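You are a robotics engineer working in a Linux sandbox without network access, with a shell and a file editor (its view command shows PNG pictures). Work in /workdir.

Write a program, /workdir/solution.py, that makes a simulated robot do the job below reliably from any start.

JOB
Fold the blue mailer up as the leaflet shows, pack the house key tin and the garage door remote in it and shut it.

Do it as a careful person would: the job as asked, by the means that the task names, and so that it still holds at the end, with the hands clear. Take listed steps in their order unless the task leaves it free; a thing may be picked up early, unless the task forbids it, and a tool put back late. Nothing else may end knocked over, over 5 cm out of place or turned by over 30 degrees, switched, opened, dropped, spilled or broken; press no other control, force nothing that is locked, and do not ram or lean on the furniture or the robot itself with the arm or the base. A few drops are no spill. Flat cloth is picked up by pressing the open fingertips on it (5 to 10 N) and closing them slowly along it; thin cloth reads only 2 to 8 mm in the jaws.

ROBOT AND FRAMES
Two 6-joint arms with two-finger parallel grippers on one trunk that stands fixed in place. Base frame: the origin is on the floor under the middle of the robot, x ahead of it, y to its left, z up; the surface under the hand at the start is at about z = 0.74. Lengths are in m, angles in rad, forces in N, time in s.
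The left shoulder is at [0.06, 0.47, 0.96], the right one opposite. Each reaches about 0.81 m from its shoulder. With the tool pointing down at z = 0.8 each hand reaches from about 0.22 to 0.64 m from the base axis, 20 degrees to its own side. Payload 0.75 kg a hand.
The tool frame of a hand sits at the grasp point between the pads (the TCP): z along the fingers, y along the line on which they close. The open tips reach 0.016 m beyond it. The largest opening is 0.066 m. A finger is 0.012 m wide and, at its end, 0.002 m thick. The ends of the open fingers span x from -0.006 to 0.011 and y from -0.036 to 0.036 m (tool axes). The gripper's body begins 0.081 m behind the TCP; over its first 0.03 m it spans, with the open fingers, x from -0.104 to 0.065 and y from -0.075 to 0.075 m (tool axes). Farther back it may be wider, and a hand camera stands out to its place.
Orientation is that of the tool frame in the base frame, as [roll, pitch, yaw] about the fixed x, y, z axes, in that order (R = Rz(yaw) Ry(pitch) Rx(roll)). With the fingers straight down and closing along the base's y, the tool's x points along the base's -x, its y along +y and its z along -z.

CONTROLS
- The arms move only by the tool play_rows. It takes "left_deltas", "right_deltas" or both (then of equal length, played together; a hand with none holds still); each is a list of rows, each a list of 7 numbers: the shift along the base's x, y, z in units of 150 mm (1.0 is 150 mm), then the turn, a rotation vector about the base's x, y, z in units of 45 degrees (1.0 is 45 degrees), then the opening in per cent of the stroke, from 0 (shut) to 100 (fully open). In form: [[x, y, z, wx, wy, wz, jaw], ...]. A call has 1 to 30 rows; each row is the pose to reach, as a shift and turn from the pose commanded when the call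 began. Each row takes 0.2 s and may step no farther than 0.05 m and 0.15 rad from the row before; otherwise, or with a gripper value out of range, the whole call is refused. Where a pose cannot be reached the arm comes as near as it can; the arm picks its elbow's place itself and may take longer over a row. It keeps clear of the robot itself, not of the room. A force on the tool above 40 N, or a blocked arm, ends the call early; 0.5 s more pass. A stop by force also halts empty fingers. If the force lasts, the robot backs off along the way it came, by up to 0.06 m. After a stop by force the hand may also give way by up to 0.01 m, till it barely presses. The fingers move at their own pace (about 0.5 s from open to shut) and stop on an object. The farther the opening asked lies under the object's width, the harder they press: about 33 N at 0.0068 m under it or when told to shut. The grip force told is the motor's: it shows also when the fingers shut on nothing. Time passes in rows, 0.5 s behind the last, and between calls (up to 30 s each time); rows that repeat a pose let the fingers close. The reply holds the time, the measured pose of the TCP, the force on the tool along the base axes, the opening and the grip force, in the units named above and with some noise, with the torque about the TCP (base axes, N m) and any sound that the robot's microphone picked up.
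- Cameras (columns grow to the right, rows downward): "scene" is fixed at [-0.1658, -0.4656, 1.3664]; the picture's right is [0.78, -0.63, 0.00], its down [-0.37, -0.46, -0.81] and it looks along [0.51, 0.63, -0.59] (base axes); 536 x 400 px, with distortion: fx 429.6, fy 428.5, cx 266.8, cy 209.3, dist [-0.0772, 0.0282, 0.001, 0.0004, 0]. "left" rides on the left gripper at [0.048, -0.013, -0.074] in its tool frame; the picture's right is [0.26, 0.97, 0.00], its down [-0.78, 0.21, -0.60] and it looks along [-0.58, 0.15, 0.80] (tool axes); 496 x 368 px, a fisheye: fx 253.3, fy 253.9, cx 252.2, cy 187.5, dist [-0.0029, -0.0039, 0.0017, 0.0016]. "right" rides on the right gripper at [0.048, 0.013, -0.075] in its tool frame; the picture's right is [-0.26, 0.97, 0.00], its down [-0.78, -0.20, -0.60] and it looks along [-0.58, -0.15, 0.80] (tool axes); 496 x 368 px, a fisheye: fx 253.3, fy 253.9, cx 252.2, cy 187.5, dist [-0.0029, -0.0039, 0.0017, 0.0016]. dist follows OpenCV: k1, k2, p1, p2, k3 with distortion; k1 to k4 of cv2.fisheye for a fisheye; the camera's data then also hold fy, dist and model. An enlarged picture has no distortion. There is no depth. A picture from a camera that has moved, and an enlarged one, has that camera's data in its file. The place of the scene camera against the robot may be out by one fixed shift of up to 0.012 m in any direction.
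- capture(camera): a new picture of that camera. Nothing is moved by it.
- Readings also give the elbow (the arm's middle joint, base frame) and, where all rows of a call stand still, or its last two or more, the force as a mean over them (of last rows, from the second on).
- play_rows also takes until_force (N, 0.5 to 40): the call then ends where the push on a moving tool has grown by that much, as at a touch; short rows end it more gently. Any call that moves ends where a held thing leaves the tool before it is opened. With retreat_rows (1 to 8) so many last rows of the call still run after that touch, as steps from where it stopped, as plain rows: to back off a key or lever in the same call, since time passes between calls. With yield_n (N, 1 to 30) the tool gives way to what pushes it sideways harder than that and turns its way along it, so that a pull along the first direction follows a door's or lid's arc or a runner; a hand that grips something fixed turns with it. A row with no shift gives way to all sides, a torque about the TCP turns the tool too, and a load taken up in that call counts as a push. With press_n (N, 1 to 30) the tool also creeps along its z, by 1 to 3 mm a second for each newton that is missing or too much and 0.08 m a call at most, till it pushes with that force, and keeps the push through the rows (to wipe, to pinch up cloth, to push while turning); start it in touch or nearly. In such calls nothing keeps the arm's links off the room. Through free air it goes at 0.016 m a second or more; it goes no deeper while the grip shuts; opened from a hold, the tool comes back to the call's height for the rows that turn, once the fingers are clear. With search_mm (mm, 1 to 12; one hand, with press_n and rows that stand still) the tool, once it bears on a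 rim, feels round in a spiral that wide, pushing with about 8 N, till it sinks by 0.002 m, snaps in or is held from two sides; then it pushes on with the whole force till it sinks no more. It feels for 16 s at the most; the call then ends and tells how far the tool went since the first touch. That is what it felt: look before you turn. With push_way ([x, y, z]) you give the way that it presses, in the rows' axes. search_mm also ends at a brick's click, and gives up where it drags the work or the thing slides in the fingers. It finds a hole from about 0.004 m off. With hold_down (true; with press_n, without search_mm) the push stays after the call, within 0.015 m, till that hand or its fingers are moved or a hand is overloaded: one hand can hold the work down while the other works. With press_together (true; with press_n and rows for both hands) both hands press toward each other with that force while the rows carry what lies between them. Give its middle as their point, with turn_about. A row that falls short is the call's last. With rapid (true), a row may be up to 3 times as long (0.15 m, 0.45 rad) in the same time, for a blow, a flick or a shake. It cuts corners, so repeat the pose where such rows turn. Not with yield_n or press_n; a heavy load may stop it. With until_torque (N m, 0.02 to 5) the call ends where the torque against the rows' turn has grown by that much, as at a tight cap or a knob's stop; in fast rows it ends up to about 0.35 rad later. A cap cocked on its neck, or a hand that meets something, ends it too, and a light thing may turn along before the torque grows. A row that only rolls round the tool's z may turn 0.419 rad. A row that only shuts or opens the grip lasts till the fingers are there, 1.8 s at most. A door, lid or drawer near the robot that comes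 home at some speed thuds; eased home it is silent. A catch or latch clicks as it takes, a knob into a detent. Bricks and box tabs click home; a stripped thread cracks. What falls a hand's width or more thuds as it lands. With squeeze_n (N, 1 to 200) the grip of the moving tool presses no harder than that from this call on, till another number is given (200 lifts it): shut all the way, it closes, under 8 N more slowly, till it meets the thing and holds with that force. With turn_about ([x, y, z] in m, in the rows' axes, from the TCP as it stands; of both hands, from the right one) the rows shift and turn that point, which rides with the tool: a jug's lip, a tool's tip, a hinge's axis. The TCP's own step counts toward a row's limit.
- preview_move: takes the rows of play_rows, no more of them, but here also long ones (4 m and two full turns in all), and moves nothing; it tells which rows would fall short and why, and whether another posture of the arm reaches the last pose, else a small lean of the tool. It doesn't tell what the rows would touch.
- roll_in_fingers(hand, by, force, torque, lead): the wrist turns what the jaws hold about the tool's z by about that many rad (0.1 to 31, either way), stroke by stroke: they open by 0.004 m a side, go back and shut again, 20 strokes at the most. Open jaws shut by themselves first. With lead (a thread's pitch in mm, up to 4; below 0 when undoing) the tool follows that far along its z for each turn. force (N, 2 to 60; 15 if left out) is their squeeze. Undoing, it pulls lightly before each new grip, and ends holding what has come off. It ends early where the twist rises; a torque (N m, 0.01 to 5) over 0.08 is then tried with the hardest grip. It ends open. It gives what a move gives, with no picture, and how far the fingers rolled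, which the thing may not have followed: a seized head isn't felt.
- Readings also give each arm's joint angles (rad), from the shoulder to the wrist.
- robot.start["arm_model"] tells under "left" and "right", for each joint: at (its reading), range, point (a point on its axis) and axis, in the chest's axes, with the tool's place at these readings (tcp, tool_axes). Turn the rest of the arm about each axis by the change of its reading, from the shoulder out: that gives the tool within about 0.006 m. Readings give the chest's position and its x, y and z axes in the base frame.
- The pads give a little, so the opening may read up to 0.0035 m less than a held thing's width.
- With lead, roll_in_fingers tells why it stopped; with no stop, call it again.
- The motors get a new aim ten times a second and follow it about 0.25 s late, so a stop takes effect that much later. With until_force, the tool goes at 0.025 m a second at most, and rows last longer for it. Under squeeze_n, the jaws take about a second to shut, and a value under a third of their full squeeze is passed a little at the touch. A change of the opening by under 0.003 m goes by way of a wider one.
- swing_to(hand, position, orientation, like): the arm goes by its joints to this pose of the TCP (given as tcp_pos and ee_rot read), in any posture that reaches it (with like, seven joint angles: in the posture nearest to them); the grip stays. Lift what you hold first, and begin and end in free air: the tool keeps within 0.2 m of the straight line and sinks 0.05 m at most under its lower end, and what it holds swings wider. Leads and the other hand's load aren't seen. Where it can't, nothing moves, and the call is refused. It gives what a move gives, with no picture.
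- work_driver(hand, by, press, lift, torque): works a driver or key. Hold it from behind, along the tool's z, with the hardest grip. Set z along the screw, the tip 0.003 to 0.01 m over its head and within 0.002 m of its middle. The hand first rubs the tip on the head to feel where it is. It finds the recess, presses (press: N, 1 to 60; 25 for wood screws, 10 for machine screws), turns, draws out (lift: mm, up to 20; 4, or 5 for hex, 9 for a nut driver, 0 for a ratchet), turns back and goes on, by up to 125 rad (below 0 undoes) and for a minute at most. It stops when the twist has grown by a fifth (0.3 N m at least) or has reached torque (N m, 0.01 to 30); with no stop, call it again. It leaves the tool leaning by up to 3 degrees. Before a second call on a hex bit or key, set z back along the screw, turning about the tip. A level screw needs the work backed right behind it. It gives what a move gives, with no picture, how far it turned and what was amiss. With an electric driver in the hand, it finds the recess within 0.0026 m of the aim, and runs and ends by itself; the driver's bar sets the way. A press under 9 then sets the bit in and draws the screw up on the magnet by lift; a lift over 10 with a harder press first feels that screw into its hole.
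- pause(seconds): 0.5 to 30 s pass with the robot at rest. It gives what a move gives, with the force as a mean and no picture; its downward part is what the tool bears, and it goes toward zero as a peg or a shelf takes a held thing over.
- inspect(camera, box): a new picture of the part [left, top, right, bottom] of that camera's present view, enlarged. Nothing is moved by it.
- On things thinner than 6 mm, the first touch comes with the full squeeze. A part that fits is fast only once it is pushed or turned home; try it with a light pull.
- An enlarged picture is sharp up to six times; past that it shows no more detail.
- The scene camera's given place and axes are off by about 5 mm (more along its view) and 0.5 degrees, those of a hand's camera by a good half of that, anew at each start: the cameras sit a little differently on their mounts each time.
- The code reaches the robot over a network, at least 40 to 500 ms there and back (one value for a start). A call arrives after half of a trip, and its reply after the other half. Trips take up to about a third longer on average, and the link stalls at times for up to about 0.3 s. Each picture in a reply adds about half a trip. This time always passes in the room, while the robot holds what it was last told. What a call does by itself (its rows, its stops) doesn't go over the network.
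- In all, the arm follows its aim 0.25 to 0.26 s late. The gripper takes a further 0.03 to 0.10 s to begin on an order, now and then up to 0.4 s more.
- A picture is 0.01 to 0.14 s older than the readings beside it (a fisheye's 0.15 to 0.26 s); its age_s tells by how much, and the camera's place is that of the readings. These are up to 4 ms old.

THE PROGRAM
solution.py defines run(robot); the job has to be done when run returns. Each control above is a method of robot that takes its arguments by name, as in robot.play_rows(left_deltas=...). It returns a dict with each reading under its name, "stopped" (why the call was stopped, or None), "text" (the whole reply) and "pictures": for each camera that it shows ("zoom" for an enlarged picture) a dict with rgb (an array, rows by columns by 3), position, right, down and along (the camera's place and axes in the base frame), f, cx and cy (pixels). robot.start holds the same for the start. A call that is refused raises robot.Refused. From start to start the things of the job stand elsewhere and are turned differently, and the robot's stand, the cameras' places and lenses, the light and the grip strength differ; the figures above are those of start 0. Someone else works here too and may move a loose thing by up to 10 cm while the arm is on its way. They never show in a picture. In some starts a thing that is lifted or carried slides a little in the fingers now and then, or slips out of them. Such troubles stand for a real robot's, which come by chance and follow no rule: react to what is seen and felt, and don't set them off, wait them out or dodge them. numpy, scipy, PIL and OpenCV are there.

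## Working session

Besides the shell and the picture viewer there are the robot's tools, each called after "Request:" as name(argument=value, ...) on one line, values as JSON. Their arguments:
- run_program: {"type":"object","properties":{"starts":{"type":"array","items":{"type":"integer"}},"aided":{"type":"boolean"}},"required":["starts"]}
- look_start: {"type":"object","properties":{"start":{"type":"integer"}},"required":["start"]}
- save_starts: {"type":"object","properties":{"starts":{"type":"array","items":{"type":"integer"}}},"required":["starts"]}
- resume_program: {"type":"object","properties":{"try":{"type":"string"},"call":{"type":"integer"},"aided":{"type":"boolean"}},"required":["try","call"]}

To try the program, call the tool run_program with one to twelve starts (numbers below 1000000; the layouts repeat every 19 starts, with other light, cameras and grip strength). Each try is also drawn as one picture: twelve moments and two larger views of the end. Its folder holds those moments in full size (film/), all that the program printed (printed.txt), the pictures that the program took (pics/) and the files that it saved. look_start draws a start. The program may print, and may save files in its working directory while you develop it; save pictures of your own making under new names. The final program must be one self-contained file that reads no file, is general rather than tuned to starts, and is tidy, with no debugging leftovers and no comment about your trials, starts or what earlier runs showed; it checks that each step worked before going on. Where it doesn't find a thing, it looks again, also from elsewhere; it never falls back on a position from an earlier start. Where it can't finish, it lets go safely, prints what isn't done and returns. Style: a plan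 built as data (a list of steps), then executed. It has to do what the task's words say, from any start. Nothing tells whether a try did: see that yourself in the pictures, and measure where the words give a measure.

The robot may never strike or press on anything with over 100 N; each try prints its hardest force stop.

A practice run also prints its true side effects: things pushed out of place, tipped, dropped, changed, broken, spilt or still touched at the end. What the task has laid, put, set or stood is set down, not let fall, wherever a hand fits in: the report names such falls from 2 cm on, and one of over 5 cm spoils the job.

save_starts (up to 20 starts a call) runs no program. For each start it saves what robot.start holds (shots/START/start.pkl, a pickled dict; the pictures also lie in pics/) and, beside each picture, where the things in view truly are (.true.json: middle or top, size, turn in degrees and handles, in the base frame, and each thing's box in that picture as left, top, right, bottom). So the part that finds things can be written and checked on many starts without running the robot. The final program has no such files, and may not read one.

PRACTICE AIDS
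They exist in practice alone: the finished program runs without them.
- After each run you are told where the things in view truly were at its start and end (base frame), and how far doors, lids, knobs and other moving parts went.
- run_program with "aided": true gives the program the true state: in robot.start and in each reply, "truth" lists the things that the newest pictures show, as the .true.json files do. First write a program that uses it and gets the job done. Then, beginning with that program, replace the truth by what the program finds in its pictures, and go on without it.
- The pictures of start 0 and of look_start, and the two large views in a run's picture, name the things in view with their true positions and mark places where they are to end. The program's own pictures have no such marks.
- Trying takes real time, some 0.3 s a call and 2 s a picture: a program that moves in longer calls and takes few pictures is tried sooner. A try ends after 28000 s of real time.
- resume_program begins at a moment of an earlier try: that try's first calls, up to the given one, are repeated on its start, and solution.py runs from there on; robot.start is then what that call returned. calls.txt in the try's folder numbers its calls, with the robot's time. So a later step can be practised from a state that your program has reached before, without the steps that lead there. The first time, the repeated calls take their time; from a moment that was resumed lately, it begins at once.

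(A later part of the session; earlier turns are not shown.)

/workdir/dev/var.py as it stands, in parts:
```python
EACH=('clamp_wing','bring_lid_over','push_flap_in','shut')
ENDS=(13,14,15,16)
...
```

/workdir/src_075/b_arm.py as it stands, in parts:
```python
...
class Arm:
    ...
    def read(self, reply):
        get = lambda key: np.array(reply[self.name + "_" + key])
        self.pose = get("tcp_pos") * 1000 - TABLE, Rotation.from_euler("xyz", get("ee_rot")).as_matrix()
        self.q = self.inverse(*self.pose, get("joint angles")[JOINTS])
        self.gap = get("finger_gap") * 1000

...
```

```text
truly, parts that move: blue mailer left inner wall turns from 90 (shut) to 0 (open) degrees: -0 at the start, -0 to 111.1 on the way, 91 at the end; blue mailer left wall top turns from 90 (shut) to 0 (open) degrees: -0 at the start, -0 to 89.4 on the way, 88.3 at the end; blue mailer left back ear turns from 90 (shut) to 0 (open) degrees: 0 at the start, -49.4 to 172 on the way, 89.4 at the end; blue mailer left outer wall turns from 90 (shut) to 0 (open) degrees: -0 at the start, -0 to 90.5 on the way, 89.5 at the end; blue mailer left lid wing turns from 90 (shut) to 0 (open) degrees: 0 at the start, -6 to 157.4 on the way, 93.9 at the end; blue mailer left front ear turns from 90 (shut) to 0 (open) degrees: -0 at the start, -41.5 to 150.5 on the way, 89.3 at the end; blue mailer back wall turns from 90 (shut) to 0 (open) degrees: -0 at the start, -0 to 154.3 on the way, 91.3 at the end; blue mailer right front ear turns from 90 (shut) to 0 (open) degrees: -0 at the start, -84 to 150.5 on the way, 89.3 at the end
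t 847.2

start 83: the program ran to its end; ended at 964 s after 579 calls; force stops 0; side effects: none; picture: runs/075_start83/film.png
truly, at the start (base frame, m): blue mailer middle [0.357, 0.106, 0.742], turned -113.0 degrees; house key tin middle [0.491, 0.293, 0.75], turned -102.0 degrees; blue mailer inside top [0.361, 0.104, 0.743], turned -113.0 degrees; garage door remote middle [0.457, -0.238, 0.748], turned 4.0 degrees; blue mailer right inner wall middle [0.288, -0.056, 0.742], turned to -0.0 degrees (shut 90.0, open 0.0); blue mailer right wall top middle [0.3, -0.028, 0.742], turned to -0.0 degrees (shut 90.0, open 0.0); blue mailer right back ear middle [0.386, -0.015, 0.741], turned to 0.0 degrees (shut 90.0, open 0.0); blue mailer left outer wall middle [0.402, 0.209, 0.742], turned to 0.0 degrees (shut 90.0, open 0.0); blue mailer left front ear middle [0.329, 0.227, 0.742], turned to -0.0 degrees (shut 90.0, open 0.0); blue mailer right outer wall middle [0.313, 0.002, 0.742], turned to -0.0 degrees (shut 90.0, open 0.0); blue mailer left wall top middle [0.415, 0.239, 0.742], turned to -0.0 degrees (shut 90.0, open 0.0); blue mailer left inner wall middle [0.427, 0.268, 0.742], turned to -0.0 degrees (shut 90.0, open 0.0); blue mailer right lid wing middle [0.458, -0.039, 0.741], turned to 0.0 degrees (shut 90.0, open 0.0); blue mailer left back ear middle [0.465, 0.168, 0.741], turned to 0.0 degrees (shut 90.0, open 0.0); blue mailer front wall middle [0.288, 0.135, 0.742], turned to -0.0 degrees (shut 90.0, open 0.0); blue mailer right front ear middle [0.25, 0.043, 0.742], turned to -0.0 degrees (shut 90.0, open 0.0)
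truly, at the end (base frame, m): blue mailer middle [0.379, 0.008, 0.741], turned -111.0 degrees; house key tin middle [0.373, 0.017, 0.751], turned -111.0 degrees; blue mailer inside top [0.382, 0.007, 0.743], turned -111.0 degrees; garage door remote middle [0.37, 0.016, 0.767], turned 68.0 degrees; blue mailer right wall top middle [0.35, -0.067, 0.799], turned to 91.6 degrees (shut 90.0, open 0.0); blue mailer right front ear middle [0.325, -0.057, 0.769], turned to 89.4 degrees (shut 90.0, open 0.0); blue mailer right outer wall middle [0.349, -0.07, 0.771], turned to 89.5 degrees (shut 90.0, open 0.0); blue mailer right lid wing middle [0.355, -0.059, 0.776], turned to 91.4 degrees (shut 90.0, open 0.0); blue mailer right inner wall middle [0.351, -0.063, 0.771], turned to 87.7 degrees (shut 90.0, open 0.0); blue mailer left wall top middle [0.407, 0.083, 0.799], turned to 91.5 degrees (shut 90.0, open 0.0); blue mailer right back ear middle [0.374, -0.076, 0.768], turned to 89.4 degrees (shut 90.0, open 0.0); blue mailer left outer wall middle [0.408, 0.086, 0.771], turned to 89.5 degrees (shut 90.0, open 0.0); blue mailer left front ear middle [0.382, 0.093, 0.769], turned to 89.4 degrees (shut 90.0, open 0.0); blue mailer left inner wall middle [0.406, 0.08, 0.771], turned to 87.8 degrees (shut 90.0, open 0.0); blue mailer left lid wing middle [0.399, 0.057, 0.789], turned to 156.1 degrees (shut 90.0, open 0.0); blue mailer lid middle [0.379, 0.008, 0.797], turned to 91.6 degrees (shut 90.0, open 0.0)
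truly, parts that move: blue mailer right inner wall turns from 90 (shut) to 0 (open) degrees: -0 at the start, -0 to 111.7 on the way, 87.7 at the end; blue mailer right wall top turns from 90 (shut) to 0 (open) degrees: -0 at the start, -0 to 94.3 on the way, 91.6 at the end; blue mailer right back ear turns from 90 (shut) to 0 (open) degrees: 0 at the start, -57 to 172 on the way, 89.4 at the end; blue mailer left outer wall turns from 90 (shut) to 0 (open) degrees: 0 at the start, -2 to 90.5 on the way, 89.5 at the end; blue mailer left front ear turns from 90 (shut) to 0 (open) degrees: -0 at the start, -81.9 to 151.5 on the way, 89.4 at the end; blue mailer right outer wall turns from 90 (shut) to 0 (open) degrees: -0 at the start, -0.1 to 90.6 on the way, 89.5 at the end; blue mailer left wall top turns from 90 (shut) to 0 (open) degrees: -0 at the start, -0 to 95.5 on the way, 91.5 at the end; blue mailer left inner wall turns from 90 (shut) to 0 (open) degrees: -0 at the start, -0 to 111.4 on the way, 87.8 at the end
t 963.7
```

```bash
cd /workdir; for s in 76; do echo "--- $s"; awk '/== 13/,/== 14/' runs/075_start$s/dev.txt | cut -c1-140; done; for s in 74 70 83 68; do echo "--- $s"; awk '/== 13/,/== 15/' runs/075_start$s/dev.txt | grep -v "settle" | head -32 | sed 's/TRUE //; s/clamp_wing/cw/; s/push_flap_in/pf/; s/bring_lid_over/bl/' | cut -c1-90 | tr '\n' ';'; echo; done
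```

```text
--- 76
== 13 fold_wings #381 t677
#385 v52 settle m0.02 374 13 -9 lid=-59
#389 v53 raise_lid m0.03 373 13 -9 lid=-58
#398 v54 raise_lid m0.01 374 15 -10 lid=1
#400 TRUE turn_wing back=82 LBE=89 LFE=89 LI=90 LO=89 LT=89 LW=21 RBE=89 RT=89
#404 TRUE turn_wing RO=89
#407 TRUE turn_wing RI=91 RW=121
#409 TRUE turn_wing RW=61
#415 TRUE clamp_wing LW=17
#419 TRUE clamp_wing RW=134
#421 TRUE clamp_wing LW=22 RW=172
#427 TRUE turn_wing front=84 LW=8 RFE=89
#434 TRUE turn_wing LW=118
#436 TRUE turn_wing LW=60
#452 TRUE clamp_wing LW=63
#454 TRUE clamp_wing LW=78
#456 TRUE clamp_wing LW=95
#458 TRUE clamp_wing LW=103
#460 TRUE clamp_wing LW=119
#462 TRUE clamp_wing LW=131
#464 TRUE clamp_wing LW=172
#470 v55 fold_wings m0.01 373 14 -10 back=81 RW=90(104) lid=3
#471 TRUE end13 RW=104
== 14 tuck #472 t782
--- 74
== 13 fold_wings #407 t678;#415 v50 raise_lid m0.03 376 9 -9 lid=-56;#425 v51 raise_lid m0.01 375 10 -12 lid=2;#436 v52 fold_wings m0.00 373 11 -13 RW=54 lid=2;#438 cw LW=3 lid=1 RW=58;#444 cw RW=68;#446 cw RW=81;#448 cw RW=94;#450 cw RW=106;#452 cw RW=119;#454 cw RW=134;#456 cw RW=154;#472 cw front=82 LW=60 RW=150;#480 cw LW=66;#482 cw LW=82;#484 cw LW=93;#486 cw LW=110;#488 cw LW=124;#490 cw LW=138;#492 cw LW=154;#498 v53 fold_wings m0.01 372 15 -14 back=81 RW=91 lid=1;#499 end13 RW=90;== 14 tuck #500 t791;#502 bl lid=42;#504 v54 bl m0.03 366 14 -12 lid=44;#510 pf flap=3 lid=47;#512 pf LW=151 lid=53;#514 pf LW=155 lid=60;#516 pf LW=158 lid=64;#518 pf LW=166 lid=70;#520 pf flap=7;#522 pf LW=170;
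--- 70
== 13 fold_wings #420 t795;#428 v57 raise_lid m0.01 368 7 -8 lid=-59 LT=90(79) LI=90(100) RT=90(79) RI=90(100);#438 v58 raise_lid m0.01 365 15 -12 lid=15 LT=90(79) LI=90(100) RT=90(79);#449 v59 fold_wings m0.01 364 20 -14 lid=15 LT=90(79) LI=90(100) LW=-6(3) RT=90(79) RW=51;#451 cw LI=100 LW=3 lid=14 RW=56;#455 cw RW=59;#457 cw RW=70;#459 cw RW=80;#461 cw RW=95;#463 cw RW=108;#465 cw RW=120;#467 cw RW=133;#469 cw RW=156;#485 cw front=83 LW=57;#493 cw LW=64;#495 cw LW=76;#497 cw LW=93;#499 cw LW=109;#501 cw LW=124;#503 cw LW=134;#505 cw LW=149 lid=11;#507 cw LW=152;#511 v60 fold_wings m0.01 361 22 -15 back=78 lid=13 LT=90(79) LI=90(100) RT=90(79) RW=94;#512 end13 RW=95;== 14 tuck #513 t930;#515 bl back=82 lid=50;#517 v61 bl m0.01 362(358) 20 -15 lid=46 LT=90(79) LI=90(100) RT=90(79);#525 pf flap=6 LW=147 lid=57;#527 pf LW=131 lid=67;#529 pf LW=122 lid=70;#531 pf LW=89 lid=76;#533 pf lid=80;
--- 83
== 13 fold_wings #392 t712;#400 v55 raise_lid m0.03 379 12 -10 lid=-59;#410 v56 raise_lid m0.01 379 13 -11 lid=3;#421 v57 fold_wings m0.01 378 14 -12 RW=54 lid=2;#423 cw back=83 LBE=89 LFE=89 LI=87 LO=89 LT=92 RBE=89 RT=92 RW=58;#425 cw RI=87 RO=89;#429 cw RW=69;#431 cw RW=80;#433 cw RW=94;#435 cw LW=3 RW=110;#437 cw RW=119;#439 cw RW=136;#441 cw RW=155;#457 cw front=83 LW=60 RFE=89;#459 cw RW=153;#465 cw LW=67;#467 cw LW=78;#469 cw LW=94;#471 cw LW=107;#473 cw LW=123;#475 cw LW=135;#477 cw LW=150;#479 cw LW=154;#483 v58 fold_wings m0.01 376 18 -14 back=82 RW=91 lid=-0;#484 end13 RW=92;== 14 tuck #485 t831;#487 bl LW=157 lid=40;#489 v59 bl m0.01 369 17 -12 lid=39;#497 pf flap=3 LW=148 lid=48;#499 pf lid=54;#501 pf LW=156 lid=60;#503 pf lid=64;
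--- 68
== 13 fold_wings #415 t904;#423 v62 raise_lid m0.03 375 8 -9 lid=-57;#433 v63 raise_lid m0.01 372 18 -16 lid=15;#444 v64 fold_wings m0.01 373 18 -16 lid=14 RW=51(59);#446 cw back=82 LBE=89 LW=3 lid=12 RW=59;#448 cw RI=91;#452 cw RW=66;#454 cw RW=79;#456 cw RW=94;#458 cw RW=108;#460 cw RW=118;#462 cw RW=132;#464 cw RW=156;#480 cw front=82 LW=59 RFE=89;#488 cw LW=66;#490 cw LW=78;#492 cw LW=97;#494 cw LW=107;#496 cw LW=124;#498 cw LW=138;#500 cw LW=155 lid=10;#506 v65 fold_wings m0.01 373 21 -17 back=81 lid=11 RW=95;#507 end13 RW=93;== 14 tuck #508 t1062;#510 bl LW=157 lid=43;#512 v66 bl m0.01 366(363) 21 -15 lid=40;#520 pf flap=4 LW=150 lid=49;#522 pf lid=58;#524 pf LW=153 lid=61;#526 pf LW=159 lid=66;#528 pf LW=165 lid=70;#532 pf back=91 LW=172 lid=75;
```

```bash
cd /workdir
grep -n "SIZES" src/c_look.py | head -2; python3 - <<'E'
import json,glob,re
f=lambda x:','.join('%.0f'%v for v in x)
for s in (74,44,82,75,76,81):
    d='runs/075_start%d'%s
    L=[json.loads(l) for l in open(d+'/log.txt')]
    T=open(d+'/dev.txt').read()
    marks=[(int(m[2]),int(m[1])) for m in re.finditer(r'== (\d+) \w+ #(\d+)',T)]+[(9999,99)]
    for (n0,i),(n1,_) in zip(marks,marks[1:]):
        if i not in(5,7) or (i==7 and s not in(82,76)): continue
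        h,o=('left','right') if i==5 else('right','left')
        R=[r for r in L if n0<r['n']<n1 and r['by'] in('fold_ear',) ]
        seg=T.split('#%d t'%n0)[1].split('==')[0]
        ear=re.findall(r'ear (\S+) true (\d+)',seg); back=re.findall(r'back=(\d+\(?\d*\)?)',seg)
        print(s,h[0],'MISS' if '!!' in seg else 'ok',ear,back)
        k=[j for j,r in enumerate(R) if r[h]['gap']>20][0]
        print('   ',' | '.join('%s l%s h%s g%.0f'%(f(r[h]['at']),f(r[h]['lag'][:2]),f(r[o]['lag'][:2]),r[h]['gap']) for r in R[k:k+8]))
E
```

```text
237:SIZES = {TIN: (82.0, 50.0), REMOTE: (72.0, 44.0)}
243:    length, width = SIZES[name]
74 l MISS [('-60', '56')] ['84', '82']
    35,104,14 l0,4 h-1,2 g25 | 37,97,17 l0,4 h-1,2 g40 | 36,85,19 l-0,4 h-1,2 g46 | 37,78,21 l-1,5 h-1,1 g46 | 37,69,27 l1,6 h-1,1 g39 | 38,59,25 l3,5 h1,0 g47 | 41,57,25 l1,3 h2,-0 g47 | 42,57,24 l1,2 h2,-0 g47
74 l ok [('100', '99')] ['80']
    33,101,15 l-2,0 h0,-1 g25 | 36,95,18 l-0,1 h0,-1 g39 | 36,85,20 l-1,1 h0,-1 g45 | 37,79,22 l-1,2 h0,-1 g46 | 37,70,24 l1,3 h1,-1 g39 | 42,65,25 l6,7 h1,-1 g33 | 46,64,26 l10,10 h2,-1 g24 | 49,65,26 l13,12 h-0,-2 g4
44 l MISS [('-56', '32')] ['83', '83']
    36,103,15 l0,3 h-0,2 g24 | 36,96,16 l-1,3 h-0,2 g39 | 38,86,19 l-0,3 h-0,2 g46 | 37,77,22 l-1,3 h-0,2 g46 | 38,70,27 l2,5 h0,2 g39 | 42,60,23 l7,6 h0,1 g33 | 44,61,22 l9,7 h0,1 g22 | 47,63,23 l12,9 h-2,1 g2
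44 l MISS [('32', '36')] ['85']
    34,102,15 l-1,1 h1,-1 g25 | 37,95,17 l-0,2 h1,-1 g39 | 37,85,20 l-1,1 h1,-1 g45 | 37,78,23 l-0,2 h1,-1 g46 | 38,71,26 l3,5 h1,-1 g39 | 41,62,24 l7,6 h1,-1 g33 | 43,63,24 l9,9 h1,-1 g23 | 48,64,24 l14,10 h-1,-2 g6
44 l ok [('100', '99')] ['79']
    34,101,14 l-1,1 h2,1 g25 | 36,94,18 l-1,1 h2,1 g38 | 38,86,21 l-1,1 h2,1 g46 | 38,79,23 l0,2 h2,1 g46 | 36,70,24 l1,3 h2,1 g39 | 41,66,24 l6,8 h2,1 g34 | 45,64,24 l10,11 h2,1 g24 | 50,66,25 l14,13 h1,1 g5
82 l ok [('104', '99')] ['84']
    35,103,14 l0,3 h1,2 g24 | 38,96,17 l1,3 h1,2 g38 | 37,86,19 l0,3 h1,2 g46 | 36,78,22 l-0,4 h1,2 g46 | 38,69,29 l3,4 h1,2 g39 | 42,61,22 l8,5 h2,1 g34 | 44,63,22 l9,8 h1,1 g24 | 48,65,23 l13,10 h-0,1 g4
82 r MISS [('36', '34')] ['83', '84']
    36,-101,14 l0,-0 h-1,-0 g24 | 36,-94,16 l-1,-1 h-1,-0 g39 | 37,-86,20 l-2,-1 h-0,-0 g45 | 38,-76,23 l-1,-0 h-0,-0 g46 | 38,-71,23 l2,-3 h0,-0 g40 | 43,-61,25 l7,-4 h1,1 g34 | 45,-63,24 l9,-8 h0,1 g24 | 51,-64,25 l15,-9 h-1,1 g6
82 r MISS [('60', '54')] ['82']
    35,-101,14 l0,-1 h1,-2 g25 | 37,-94,18 l0,-1 h1,-2 g38 | 38,-86,20 l1,-1 h1,-2 g45 | 38,-78,21 l2,-2 h1,-2 g46 | 36,-71,22 l3,-5 h1,-2 g39 | 40,-61,25 l6,-5 h3,-1 g45 | 41,-60,24 l4,-5 h3,-1 g45 | 42,-59,24 l5,-4 h3,-1 g45
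82 r ok [('104', '99')] ['84']
    35,-100,15 l-1,0 h1,1 g24 | 38,-94,19 l1,-0 h1,1 g38 | 38,-86,20 l1,-1 h1,1 g45 | 37,-79,22 l1,-2 h1,1 g46 | 35,-70,22 l1,-4 h1,1 g38 | 42,-64,24 l6,-8 h2,2 g33 | 45,-62,22 l9,-10 h2,2 g23 | 48,-64,23 l12,-11 h0,3 g4
75 l MISS [('-60', '34')] ['80', '81']
    36,103,16 l0,2 h1,2 g24 | 38,95,19 l1,2 h1,2 g39 | 37,85,20 l1,2 h0,1 g45 | 38,77,23 l2,1 h0,1 g45 | 35,70,23 l1,3 h1,1 g39 | 39,61,23 l4,4 h1,1 g34 | 43,62,25 l5,6 h0,1 g23 | 48,63,25 l10,7 h-1,0 g5
75 l ok [('100', '100')] ['77']
    35,100,16 l-1,-0 h0,-0 g24 | 38,94,20 l1,0 h0,-0 g37 | 37,86,20 l0,0 h0,-0 g44 | 38,79,22 l1,2 h0,-0 g44 | 36,70,22 l1,4 h0,-0 g38 | 43,64,25 l7,7 h1,-1 g32 | 46,63,24 l10,10 h0,-1 g23 | 49,65,24 l13,12 h-1,-1 g5
76 l ok [('100', '99')] ['87']
    32,102,13 l-3,1 h1,2 g25 | 34,95,17 l-2,1 h1,2 g39 | 36,85,20 l-4,1 h1,2 g46 | 37,77,22 l-4,1 h1,2 g47 | 35,69,22 l-4,2 h1,2 g40 | 41,62,25 l0,4 h2,1 g34 | 45,62,25 l3,6 h2,1 g24 | 49,63,26 l7,8 h0,1 g4
76 r ok [('104', '99')] ['83']
    34,-103,13 l-1,-3 h-0,1 g26 | 36,-96,17 l-1,-2 h-0,1 g39 | 37,-84,21 l-1,-1 h-0,1 g46 | 36,-78,23 l-2,-2 h-0,1 g46 | 35,-71,22 l-1,-4 h-0,1 g40 | 42,-64,24 l4,-8 h0,2 g34 | 46,-63,24 l8,-11 h0,2 g24 | 51,-65,24 l13,-13 h-1,2 g4
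81 l ok [('100', '100')] ['80']
    38,103,17 l2,3 h-1,1 g25 | 40,96,20 l3,3 h-1,0 g39 | 37,85,20 l3,2 h-1,0 g46 | 36,78,22 l3,4 h-1,0 g46 | 34,68,24 l2,4 h-1,0 g40 | 40,63,24 l6,7 h-0,-0 g33 | 45,61,24 l9,8 h-0,-1 g23 | 49,63,24 l13,10 h-2,-1 g4
```

```bash
cd /workdir; ls; wc -l src/*.py; cat mk
```

```text
dev
final_074.py
mk
pics
runs
shots
solution.py
src
src_065
src_066
src_068
src_069
src_071
src_072
src_073
src_074
src_075
start0
  199 src/a_geom.py
  258 src/b_arm.py
  293 src/c_look.py
  782 src/d_job.py
 1532 total
#!/bin/bash
# mk [python lines] : development solution.py ; mk final : the real one
cd /workdir; cat src/a_geom.py src/b_arm.py src/c_look.py src/d_job.py > solution.py
[ "$1" = final ] || { cat dev/over.py; printf '%s\n' "$@"; } >> solution.py
```

```bash
cd /workdir; sed -n 1,420p src/d_job.py
```

```text
# ---------------------------------------------------------------- the job

# Views for calibrating: x, distance to the hand's own side, z, camera side, lean azimuth, lean.
SURVEY = [(450, 90, 130, 15, 15, 60), (460, 80, 100, 60, -45, 30), (400, 180, 120, 75, -150, 40),
          (370, 20, 140, -165, -120, 60), (330, 50, 150, -60, -90, 60), (400, 130, 120, -135, -135, 50),
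          (310, 20, 140, 180, 30, 30)]
# Views for finding the things: x, distance to the hand's own side.
SEARCH = [(360, 330), (300, 230), (440, 230), (440, 430), (280, 430), (360, 90)]
# Where the mailer lies for each part of the work, so that both arms reach it well.
FLAT_PLACE, BACK_PLACE = Frame(392, -5, 0), Frame(348, -10, 38)
SIDE_PLACE = {"left": Frame(375, 10, -10), "right": Frame(375, 25, 5)}
LID_PLACE = Frame(375, 10, -9)
HIGH_VIEW = vec(-55, -115, 200), tool(-105, (75, 20))   # for the right camera, of the lid
LOW_VIEW = vec(-35, -125, 100), tool(-100, (80, 30))
WING_AXES = {"left": edge_grip(0, 0, -98, -1)[1], "right": edge_grip(0, 0, 130, 1)[1]}   # how each hand takes the lid
EASE = (30, 116), (20, -14)
PREBEND, UPRIGHT, INWARD, WING_GAP = 108, 84, 6, 15.5
SHUT = 172   # from this slope on, the lid is level with the walls
TRIES = 3


def require(condition, complaint):
    if not condition:
        raise Trouble(complaint)


class Eyes(Hands):
    """Keeps track of the mailer (`state`: its place and the angle of each crease) and finds the things."""

    def __init__(self, robot):
        super().__init__(robot)
        self.state = dict.fromkeys(list(PANELS)[1:], 0.0)
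        self.seen = {}
        self.holder = None   # the hand that pinches the front wall
        self.fetcher = {TIN: "left", REMOTE: "right"}   # the hand that looks for each thing first
        self.load = None     # the thing in a hand, with the place and the way that it lay
        self.pile = vec(3, 0)   # where the things go in the tray
        self.lid_held = False

    def believe(self, state):
        self.state.update(state)
        self.frame = Frame(self.state["x"], self.state["y"], self.state["yaw"])

    def picture(self, hand):
        self.seen[hand] = View(self.arms[hand], self.robot.capture(camera=hand)["pictures"][hand])
        return self.seen[hand]

    def aside(self, *hands):
        self.swing({hand: [(vec(350, 280 * SIDE[hand], 200), tool(180, (-45 * SIDE[hand], 10)), WIDE)]
                    for hand in hands}, WORLD)

    def outlook(self, hand, target):
        az = -65 * SIDE[hand]
        p = self.frame.world(target) - heading(az) * 120 + UP * 140
        return np.clip(p, (270, -300, 0), (470, 400, 260)), tool(az + 180, (az, 20)), WIDE

    def look(self, movers=(), target=(0, 0, 30), folds=None, cameras=HANDS, tilted=False, instead=None):
        """Measures the mailer and returns the misfit. The `movers` first go to see it well.

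        folds: {crease: (angle expected, spread)}; instead: the same for the case that the last step has failed."""
        def fit(case):
            expected = {**self.state, **{name: angle for name, (angle, _) in case.items()},
                        "z": 0, "roll": 0, "pitch": 0}
            spreads = {"x": 20, "y": 20, "yaw": 8, **{name: 3 for name in PANELS if abs(expected.get(name, 0)) > 4},
                       **{name: spread for name, (_, spread) in case.items()},
                       **({"z": 8, "roll": 5, "pitch": 5} if tilted else {})}
            state = fit_mailer(views, expected, spreads)
            return misfit(views, state), {key: state[key] for key in state if key in case or key not in PANELS}

        for _ in range(3):
            if movers:
                self.swing({hand: [self.outlook(hand, target)] for hand in movers}, WORLD)
            self.pause(0.5)
            views, before = [self.picture(hand) for hand in cameras], self.frame
            wrong, state = fit(folds or {})
            if instead and (other := fit(instead))[0] < 0.65 * wrong - 0.003:
                wrong, state = other
            self.believe(state)
            if wrong < 0.16 and (not movers or self.frame.near(before, 50, 25)):
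                return wrong
        raise Trouble("the mailer does not look as it should")

    def look_round(self, **what):
        """A look with every hand that is free."""
        self.look([hand for hand in HANDS if hand != self.holder], **what)

    def survey(self):
        views = [View(arm, self.robot.start["pictures"][hand]) for hand, arm in self.arms.items()]
        for _ in range(3):
            self.aside(*HANDS)
            for hand, s in SIDE.items():
                for x, y, z, face, az, lean in SURVEY:
                    self.swing({hand: [(vec(x, 40 + s * y, z), tool(s * face, (s * az, lean)), WIDE)]}, WORLD, wait=4)
                    views.append(self.picture(hand))
                self.aside(hand)
            place, errors = calibrate(list(self.arms.values()), views)
            if sum(len(e) > 30 and np.median(abs(e)) < 0.8 for e in errors) >= len(views) - 2:
                return self.believe(place)
            views = []
        raise Trouble("the views of the blank do not agree")

    def see_thing(self, hand, name, middle, reach):
        """The middle and long axis (azimuth) of the thing's top, if this hand's camera sees it there."""
        score, p, R = find_thing(self.picture(hand), name, middle, reach)
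        if score > 0.78:
            return p, np.degrees(np.arctan2(R[1, 0], R[0, 0]))

    def search(self, name):
        """Looks for the thing from one place after another. The hand that sees it will fetch it."""
        for hand in (self.fetcher[name], OTHER[self.fetcher[name]]):
            s = SIDE[hand]
            for x, y in SEARCH:
                p = vec(x, y if s > 0 else -0.8 * y, 230)
                self.swing({hand: [(p, tool(s * 165), WIDE)]}, WORLD, wait=4)
                if found := self.see_thing(hand, name, vec(p[0] + 50, p[1], THICK), 190):
                    self.fetcher[name] = hand
                    return found
            self.aside(hand)
        raise Trouble("the %s is not to be seen" % name)


class Walls(Eyes):
    """Turns the blank into a tray."""

    def rise(self, hands, height):
        self.go({hand: [(self.planned(hand) + UP * height,)] for hand in hands}, step=15, free=True)

    def touch_down(self, spots, force, **options):
        self.go({hand: [(p + UP * 22,)] for hand, p in spots.items()}, free=True)
        self.go({hand: [(p + UP * 2,)] for hand, p in spots.items()}, step=10)
        self.press(spots, force, **options)

    def drag(self, goal):
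        """Slides the flat blank with shut fingers pressed on its side walls."""
        for _ in range(4):
            self.look_round(target=(20, 0, 0))
            if self.frame.near(goal, 22, 6) and abs(self.frame.origin[0] - goal.origin[0]) < 11:
                return
            spots = {}
            for hand, s in SIDE.items():
                reach = lambda p: np.linalg.norm((self.frame.world(p) - self.arms[hand].points[0])[:2])
                spot = min((vec(u, s * v, CARD) for u in (-30, 0, 30) for v in (90, 115, 150, 185)),
                           key=lambda p: max(reach(p), 540) + max(310 - self.frame.world(p)[0], 0)
                           + np.hypot(p[0], s * p[1] - 115) / 10)
                if all(self.arms[hand].reaches(self.frame.world(spot + UP * z), self.frame.R @ tool(180))
                       for z in (0, 90)):
                    spots[hand] = spot
            require(spots, "the blank is out of reach")
            if len(spots) == 1:
                self.aside(OTHER[min(spots)])
            self.swing({hand: [(p + UP * 90, tool(180), 0)] for hand, p in spots.items()})
            self.touch_down(spots, 8)
            ways = {hand: [self.frame.carried(self.pose(hand), goal, k / 4) for k in range(1, 5)] for hand in spots}
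            for part in (slice(None), slice(3, None)):
                self.go({hand: way[part] for hand, way in ways.items()}, step=8, turn=3, wait=2, free=True,
                        press_n=8, push_way=DOWN)
            self.rise(spots, 60)
            self.believe(dict(x=goal.origin[0], y=goal.origin[1], yaw=goal.yaw))
        raise Trouble("the blank does not slide to its place")

    def arch(self):
        """Squeezes the front ears toward each other till one buckles down and props up the front edge."""
        way = {hand: heading(-123 * s) for hand, s in SIDE.items()}
        axes = {hand: tool(147 * s, (-130 * s, 14)) for hand, s in SIDE.items()}
        pad = lambda hand, v, z: astride(vec(-84, SIDE[hand] * (v + 3.2), z), axes[hand], way[hand], WIDE)
        self.swing({hand: [(pad(hand, 132, 60), axes[hand], WIDE)] for hand in HANDS})
        self.go({hand: [(pad(hand, 132, z),) for z in (10, 5, 1)] for hand in HANDS}, step=15)
        self.press(HANDS, 6)
        low = {hand: (self.at(hand) - pad(hand, 122, 0))[2] for hand in HANDS}
        for squeeze in (10, 14, 18, 21, 24, 27):
            self.go({hand: [(pad(hand, 122 - squeeze, low[hand]),)] for hand in HANDS}, step=2, wait=1,
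                    press_n=6, push_way=DOWN)
            if sum((pad(hand, 122, 0) - self.at(hand))[1] * s for hand, s in SIDE.items()) > 38:
                break
        self.go({hand: [(self.planned(hand) + vec(0, s * (squeeze + 12), z),) for z in (2, 50)]
                 for hand, s in SIDE.items()}, step=8, free=True)

    def front_gaps(self):
        """How high the front edge stands off the table on each side."""
        self.look_round(target=(-50, 0, 0), tilted=True, folds={
            name: (self.state[name], 25) for name in ("left front ear", "right front ear")})
        return {hand: self.state["z"] + (tilt_of(self.state) @ on_panel("front", -104, 45 * s, self.state))[2]
                for hand, s in SIDE.items()}

    def front_stands(self):
        ears = lambda *angle: {side + " front ear": angle for side in HANDS}
        self.look_round(target=(-30, 0, 20), folds={"front": (79, 4), **ears(-28, 4)},
                        instead={"front": (15, 20), **ears(0, 12)})
        return self.state["front"] > 60

    def fold_front(self):
        if self.state["front"] > 20 and self.front_stands():
            return
        propped = lambda hand: self.state["front"] > 20 or self.state[hand + " front ear"] < -20
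        if not any(map(propped, HANDS)):
            self.drag(FLAT_PLACE)
            self.arch()
        gaps = self.front_gaps()
        hand = max(gaps, key=gaps.get)
        require(gaps[hand] > 10 and propped(hand), "the front edge has not come up")
        s, other, forward = SIDE[hand], OTHER[hand], heading(0)
        axes = lambda lean, aside=0: tool(90 * s, (0, lean), (90 * s, aside))
        under = lambda u, z, lean: (astride(vec(u, 45 * s, z), axes(lean), forward, WIDE), axes(lean), WIDE)

        def stroke(angle):
            R = axes(np.interp(angle, (15, 50, 138), (32, 18, 12)), np.interp(angle, (40, 138), (0, -15)))
            jaw = np.interp(angle, (15, 50, 100), (66, 40, 28))
            tip = hooked("front", 58, angle, 45 * s, R, 11) + forward * np.interp(angle, (30, 50, 90), (6, 6, 0))
            return astride(tip, R, forward, jaw), R, jaw

        holding, spot = tool(90 * s, (115 * s, 36)), vec(22, -5 * s, 8)
        self.swing({other: [(vec(50, -90 * s, 100), holding, 0)]})
        self.swing({hand: [under(-108, 70, 22)]})
        self.move(hand, under(-112, 20, 23), step=10, free=True)
        self.move(hand, under(-111, 4, 24), under(-101, 3, 28), under(-90, 3, 33), step=6)
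        self.swing({other: [(spot + UP * 50, holding, 0)]})
        self.touch_down({other: spot}, 13, hold_down=True)
        self.believe(dict(zip("xy", self.frame.world((np.clip(self.at(other)[0] - spot[0], 0, 7), 0, 0)))))
        self.move(hand, under(-93, 3, 33), step=3)
        self.state["front"] = 79
        self.take_up_play(hand, UP * 10, 6)
        self.move(hand, *map(stroke, (20, 30, 45, 60, 75, 90, 105, 120, 138)), step=8)
        self.move(hand, (None,), wait=22, press_n=14, free=True)
        self.move(hand, *[stroke(angle)[:1] for angle in (120, 100, 80, 65)], step=12, free=True)
        self.take_up_play(other, UP * 10, 4)
        self.move(other, (self.planned(other) + UP * 22,), step=8)
        self.move(other, (vec(70, -70 * s, 110),), free=True)
        self.rise([hand], 60)
        require(self.front_stands(), "the front wall has not stayed up")

    def pinch(self, hand, what):
        self.jaws(hand, 0, wait=3)
        require(0.8 < self.arms[hand].gap < 4.5, "the %s is not between the fingers" % what)

    def let_go(self):
        if hand := self.holder:
            self.holder = None
            self.jaws(hand, 30)
            self.move(hand, backed(self.pose(hand), 60), free=True)

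    def hold(self, hand, goal, along=48, lean=24):
        """Takes the mailer by its front wall, holds that upright and brings it to `goal`."""
        s = SIDE[hand]
        grip = edge_grip(-80, along * s, -lean * s, s)
        if self.holder != hand or self.arms[hand].gap < 0.8:
            self.let_go()
            self.state["front"] = 86
            self.look_round()
            p, R = folded("front", grip, self.state)
            self.swing({hand: [(*backed((p - vec(0, 7 * s, -4), R), 45), 36)]})
            self.look(cameras=[OTHER[hand], hand])
            self.move(hand, backed((p - vec(0, 7 * s, 0), R), 30), (p, R), step=8)
            self.holder = hand
            self.pinch(hand, "front wall")
        elif self.frame.near(goal, 20, 8):
            return
        for _ in range(3):
            self.aside(OTHER[hand])
            upright = swung(self.pose(hand), vec(-46.5, 0, CARD / 2), (0, 1, 0), 90 - self.front_tilt(hand))
            p, R = upright[0] * (1, 1, 0) + UP * min(upright[0][2], 36), upright[1]
            self.move(hand, *[self.frame.carried((p + UP * 2, R), goal, k) for k in (0, 0.5, 1)], step=10, turn=4)
            self.believe(dict(x=goal.origin[0], y=goal.origin[1], yaw=goal.yaw, front=90))
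            self.move(hand, (p, R), free=True)
            self.move(hand, (p - UP, R))
            self.look_round()
            require(self.arms[hand].gap > 0.8 and abs(self.at(hand)[0] + 46.5) < 9, "the front wall has slipped away")
            if self.frame.near(goal, 15, 6):
                return
        raise Trouble("the mailer does not follow the hand")

    def front_tilt(self, hand):
        """The angle of the front wall, from the fingers that pinch it."""
        normal = self.pose(hand)[1][:, 1] * SIDE[hand]
        return np.degrees(np.arctan2(normal[0], normal[2]))

    def fold_back(self):
        """The left hand pinches a corner of the lid and pushes it in, so that the back wall folds far over and sets."""
        if self.state["back"] > 78:
            return
        self.hold("right", BACK_PLACE, 45, 15)
        level = swung(self.pose("right"), vec(-46.5, 0, CARD / 2), (0, 1, 0), 5)
        front = lambda roll: rolled(level, roll, 121)
        corner = lambda back, slope, roll=0: rolled(
            folded("lid", edge_grip(176, 50, -135, -1), {"back": back, "lid": slope - back}), roll, 121)
        first = self.state["back"], self.state["back"] + self.state["lid"]
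        tilt = 22 if corner(*first)[0][2] < 55 else 0
        self.move("right", *map(front, (0, tilt / 2, tilt)), step=8, turn=3)
        p, R = corner(*first, tilt)
        self.swing({"left": [(p - R[:, 2] * 60 + UP * 40, R, 50)]})
        self.move("left", backed((p, R), 50), free=True)
        self.move("left", (p,), step=8)
        self.pinch("left", "lid")
        stages = ((15, 25, 0.8), (30, 42, 0.4), (45, 50, 0.1), (60, 52, 0), (75, 52, 0), (90, 52, 0), (105, 52, 0),
                  (120, 50, 0), (135, 49, 0), (150, 48, 0))
        self.together([{"right": front(roll * tilt), "left": corner(back, slope, roll * tilt)}
                       for back, slope, roll in stages if back > first[0] + 8], step=8, turn=4)
        p, R = corner(150, 48)
        for _ in range(2):
            p = p + (corner(150, 48)[0] - self.at("left") + (self.at("right") - level[0]) * (1, 0, 0)) * (1, 0, 1)
            self.move("left", (p, R), step=8)
        self.pause(28)
        self.move("left", corner(135, 42), corner(120, 35), corner(103, 27), step=8, turn=4)
        self.jaws("left", 30)
        self.move("left", backed(corner(103, 27), 50), free=True)
        self.look_round(target=(50, 0, 40), folds={"back": (88, 15), "lid": (-58, 15), "left back ear": (-30, 4),
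                                                   "right back ear": (-30, 4)})
        require(self.state["back"] > 78, "the back wall has not stayed up")

    def fold_ear(self, hand, wall):
        """One finger sweeps the ear in. At the back the other goes behind the wall, and the two clamp the ear flat."""
        s, back, name = SIDE[hand], wall == "back", "%s %s ear" % (hand, wall)
        w, first, least = (1, -30, 86) if back else (-1, -45, 58)
        self.hold(OTHER[hand], SIDE_PLACE[hand])

        def sweep(angle, off=4, behind=None):
            az = -90 + np.interp(angle, (0, 100, 150), (-15, 0, 0) if back else (15, 0, -7))
            v = 113 + back * np.interp(angle, (60, 105, 135, 150), (0, 2, 2, -6))
            p = on_panel(name, 59 * w, v * s, {**self.state, name: angle}, -off)
            high = np.interp(angle, (40, 120), (0, 10)) if back else 4
            R, behind = tool((az + 180) * s, (az * s, 50 + high)), behind or np.interp(angle, (105, 125), (12, 5))
            jaw = back * np.interp(angle, (20, 80), (0, 48 + behind - p[0]))
            return astride(vec(p[0], p[1], 14 + high), R, heading(0), jaw), R, jaw

        p, R, _ = sweep(first, 22)
        self.swing({hand: [(p - R[:, 2] * 60 + UP * 10, R, 0)]})
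        self.move(hand, backed((p, R), 25), free=True)
        self.move(hand, (p,), step=10)
        self.state[wall] = min(self.state[wall], 92)
        self.move(hand, *map(sweep, np.linspace(first + 10, 60 if back else 152, 10)), step=8)
        if back:
            self.steer(hand, self.holder, map(sweep, (75, 90, 105, 120, 135, 150)), step=6)
            self.jaws(hand, 0, wait=16)
        clamped = not back or 1.2 < self.arms[hand].gap < 8
        way = [sweep(angle, 4, -5) for angle in ((140, 120, 100) if back else (130, 110, 90, 70))]
        self.move(hand, *way, (way[-1][0] + vec(0, 40 * s, 25),), step=10, free=True)
        self.look_round(target=(0, 50 * s, 25),
                        folds={name: (least + 14, 4), "back": (self.state["back"], 3 + 3 * back)})
        self.state[name] = ear_angle(self.seen[hand], self.state, name)
        require(clamped and self.state[name] > least, "the %s has not stayed in" % name)

    def side_stroke(self, hand, outer, total, lean, jaw, lap, off):
        """One finger lies `lap` from the inner wall's end; `total` is the sum of the side's three creases."""
        s, R = SIDE[hand], tool(180, (-90 * SIDE[hand], lean))
        creases = {hand + " outer": outer, hand + " top": (total - outer) / 2, hand + " inner": (total - outer) / 2}
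        return astride(on_panel(hand + " inner", 17, s * (204 - lap), creases, -off), R, vec(0, s, 0), jaw), R, jaw

    def lift_side(self, hand):
        """The holder rolls the mailer; the hand reaches under the raised side and carries it up and over."""
        s, other = SIDE[hand], OTHER[hand]
        rim = 84 if self.state[other + " outer"] > 45 else 121
        level, roll = self.pose(other), s * 24 * 288 / (204 + rim)
        axes = lambda lean: tool(180, (-90 * s, lean))
        self.swing({hand: [(vec(-75, 165 * s, 110), axes(60), 0)]})
        self.move(other, rolled(level, roll / 2, rim), rolled(level, roll, rim), step=8, turn=3)
        self.move(hand, (vec(-75, 160 * s, 62), axes(66)), free=True)
        self.move(hand, (vec(17, 158 * s, 62),), step=12)
        self.together([{other: rolled(level, roll / 2, rim), hand: (vec(17, 154 * s, 68),)},
                       {other: level, hand: self.side_stroke(hand, 46, 50, 66, 0, 26, 3)}], step=6, turn=3)
        return [(60, 65, 58, 0, 25, 2), (75, 80, 48, 0, 24, 2), (88, 97, 36, 12, 23, 2), (90, 125, 28, 30, 23, 1),
                (91, 155, 20, 42, 23, 1), (92, 180, 12, 46, 24, 1), (92, 210, 7, 42, 22, 1), (91, 235, 5, 36, 18, 1)]

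    def straddle_side(self, hand):
        """Brings the open fingers down round a side that has sprung back."""
        outer = self.state[hand + " outer"]
        p, R, jaw = self.side_stroke(hand, outer, 154, 45, 58, 23, 14)
        self.swing({hand: [(p + UP * 50, R, jaw)]})
        self.move(hand, (p,), free=True)
        return [(outer, 156, 45, 56, 23, 1), ((outer + 91) / 2, 168, 42, 52, 23, 1), (91, 180, 38, 52, 23, 1),
                (91, 210, 24, 43, 22, 1), (91, 235, 12, 34, 18, 1)]

    def fold_side(self, hand):
        """Stands the outer wall up, rolls the inner wall over the ears and strokes its tab down into the slot."""
        s, axes = SIDE[hand], lambda lean: tool(180, (-90 * SIDE[hand], lean))
        self.hold(OTHER[hand], SIDE_PLACE[hand])
        self.clicked = False
        if self.state[hand + " outer"] < 78:
            rows = self.lift_side(hand) if self.state[hand + " outer"] < 35 else self.straddle_side(hand)
            self.move(hand, *[self.side_stroke(hand, *row) for row in rows + [(90, 250, 5, 27, 13, 1)]], step=6, turn=4)
            self.seat(hand)
        else:
            self.swing({hand: [(vec(8, 68 * s, 110), axes(55), 0)]})
        self.move(hand, (vec(8, 68 * s, 82), axes(55), 0), free=True)
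        self.move(hand, (vec(8, 66 * s, 66),), step=8)
        self.press([hand], 12, rows=9)
        self.move(hand, (vec(17, 100 * s, 110),), free=True)
        self.look_round(target=(0, 40 * s, 30), folds=self.side_angles(hand, 90, 90, 90, 90, 3),
                        instead=None if self.clicked else self.side_angles(hand, 51, 38, 70, 88, 10))
        require(self.clicked, "the %s tab has not clicked home" % hand)

    def side_angles(self, hand, outer, top, inner, ears, spread):
        angles = {"outer": outer, "inner": inner, "front ear": ears, "back ear": ears}
        return {hand + " top": (top, 3), **{hand + " " + part: (angle, spread) for part, angle in angles.items()}}

    def seat(self, hand):
        """Clamps the doubled side and rocks it, so that the inner finger works the tab down into its slot."""
        s, axes = SIDE[hand], lambda lean: tool(180, (-90 * SIDE[hand], lean))
        z = self.planned(hand)[2]
        for rocked_before in range(3):
            self.move(hand, (vec(17, 78 * s, z), axes(5), 0), wait=3)
            self.move(hand, (vec(17, 80 * s, z - 2), axes(-12)), turn=2, wait=1)
            if self.clicked and rocked_before:
                break
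            self.move(hand, (None, None, 14), wait=2)
            self.move(hand, (vec(17, 78 * s, z), axes(5)), turn=3)
        self.move(hand, (None, None, 28), wait=2)
        self.move(hand, (vec(17, 79 * s, 80), axes(6)), free=True)


class Job(Walls):
    """Packs the tray and shuts it."""

    def pick(self, name):
        """Lifts the thing by the middle of its long sides."""
        middle, az = self.search(name)
        for _ in range(5):
            hand = self.fetcher[name]
            home = self.arms[hand].points[0] - middle
            face = min(az, az + 180, key=lambda a: abs(wrap(a - np.degrees(np.arctan2(home[1], home[0])))))
```

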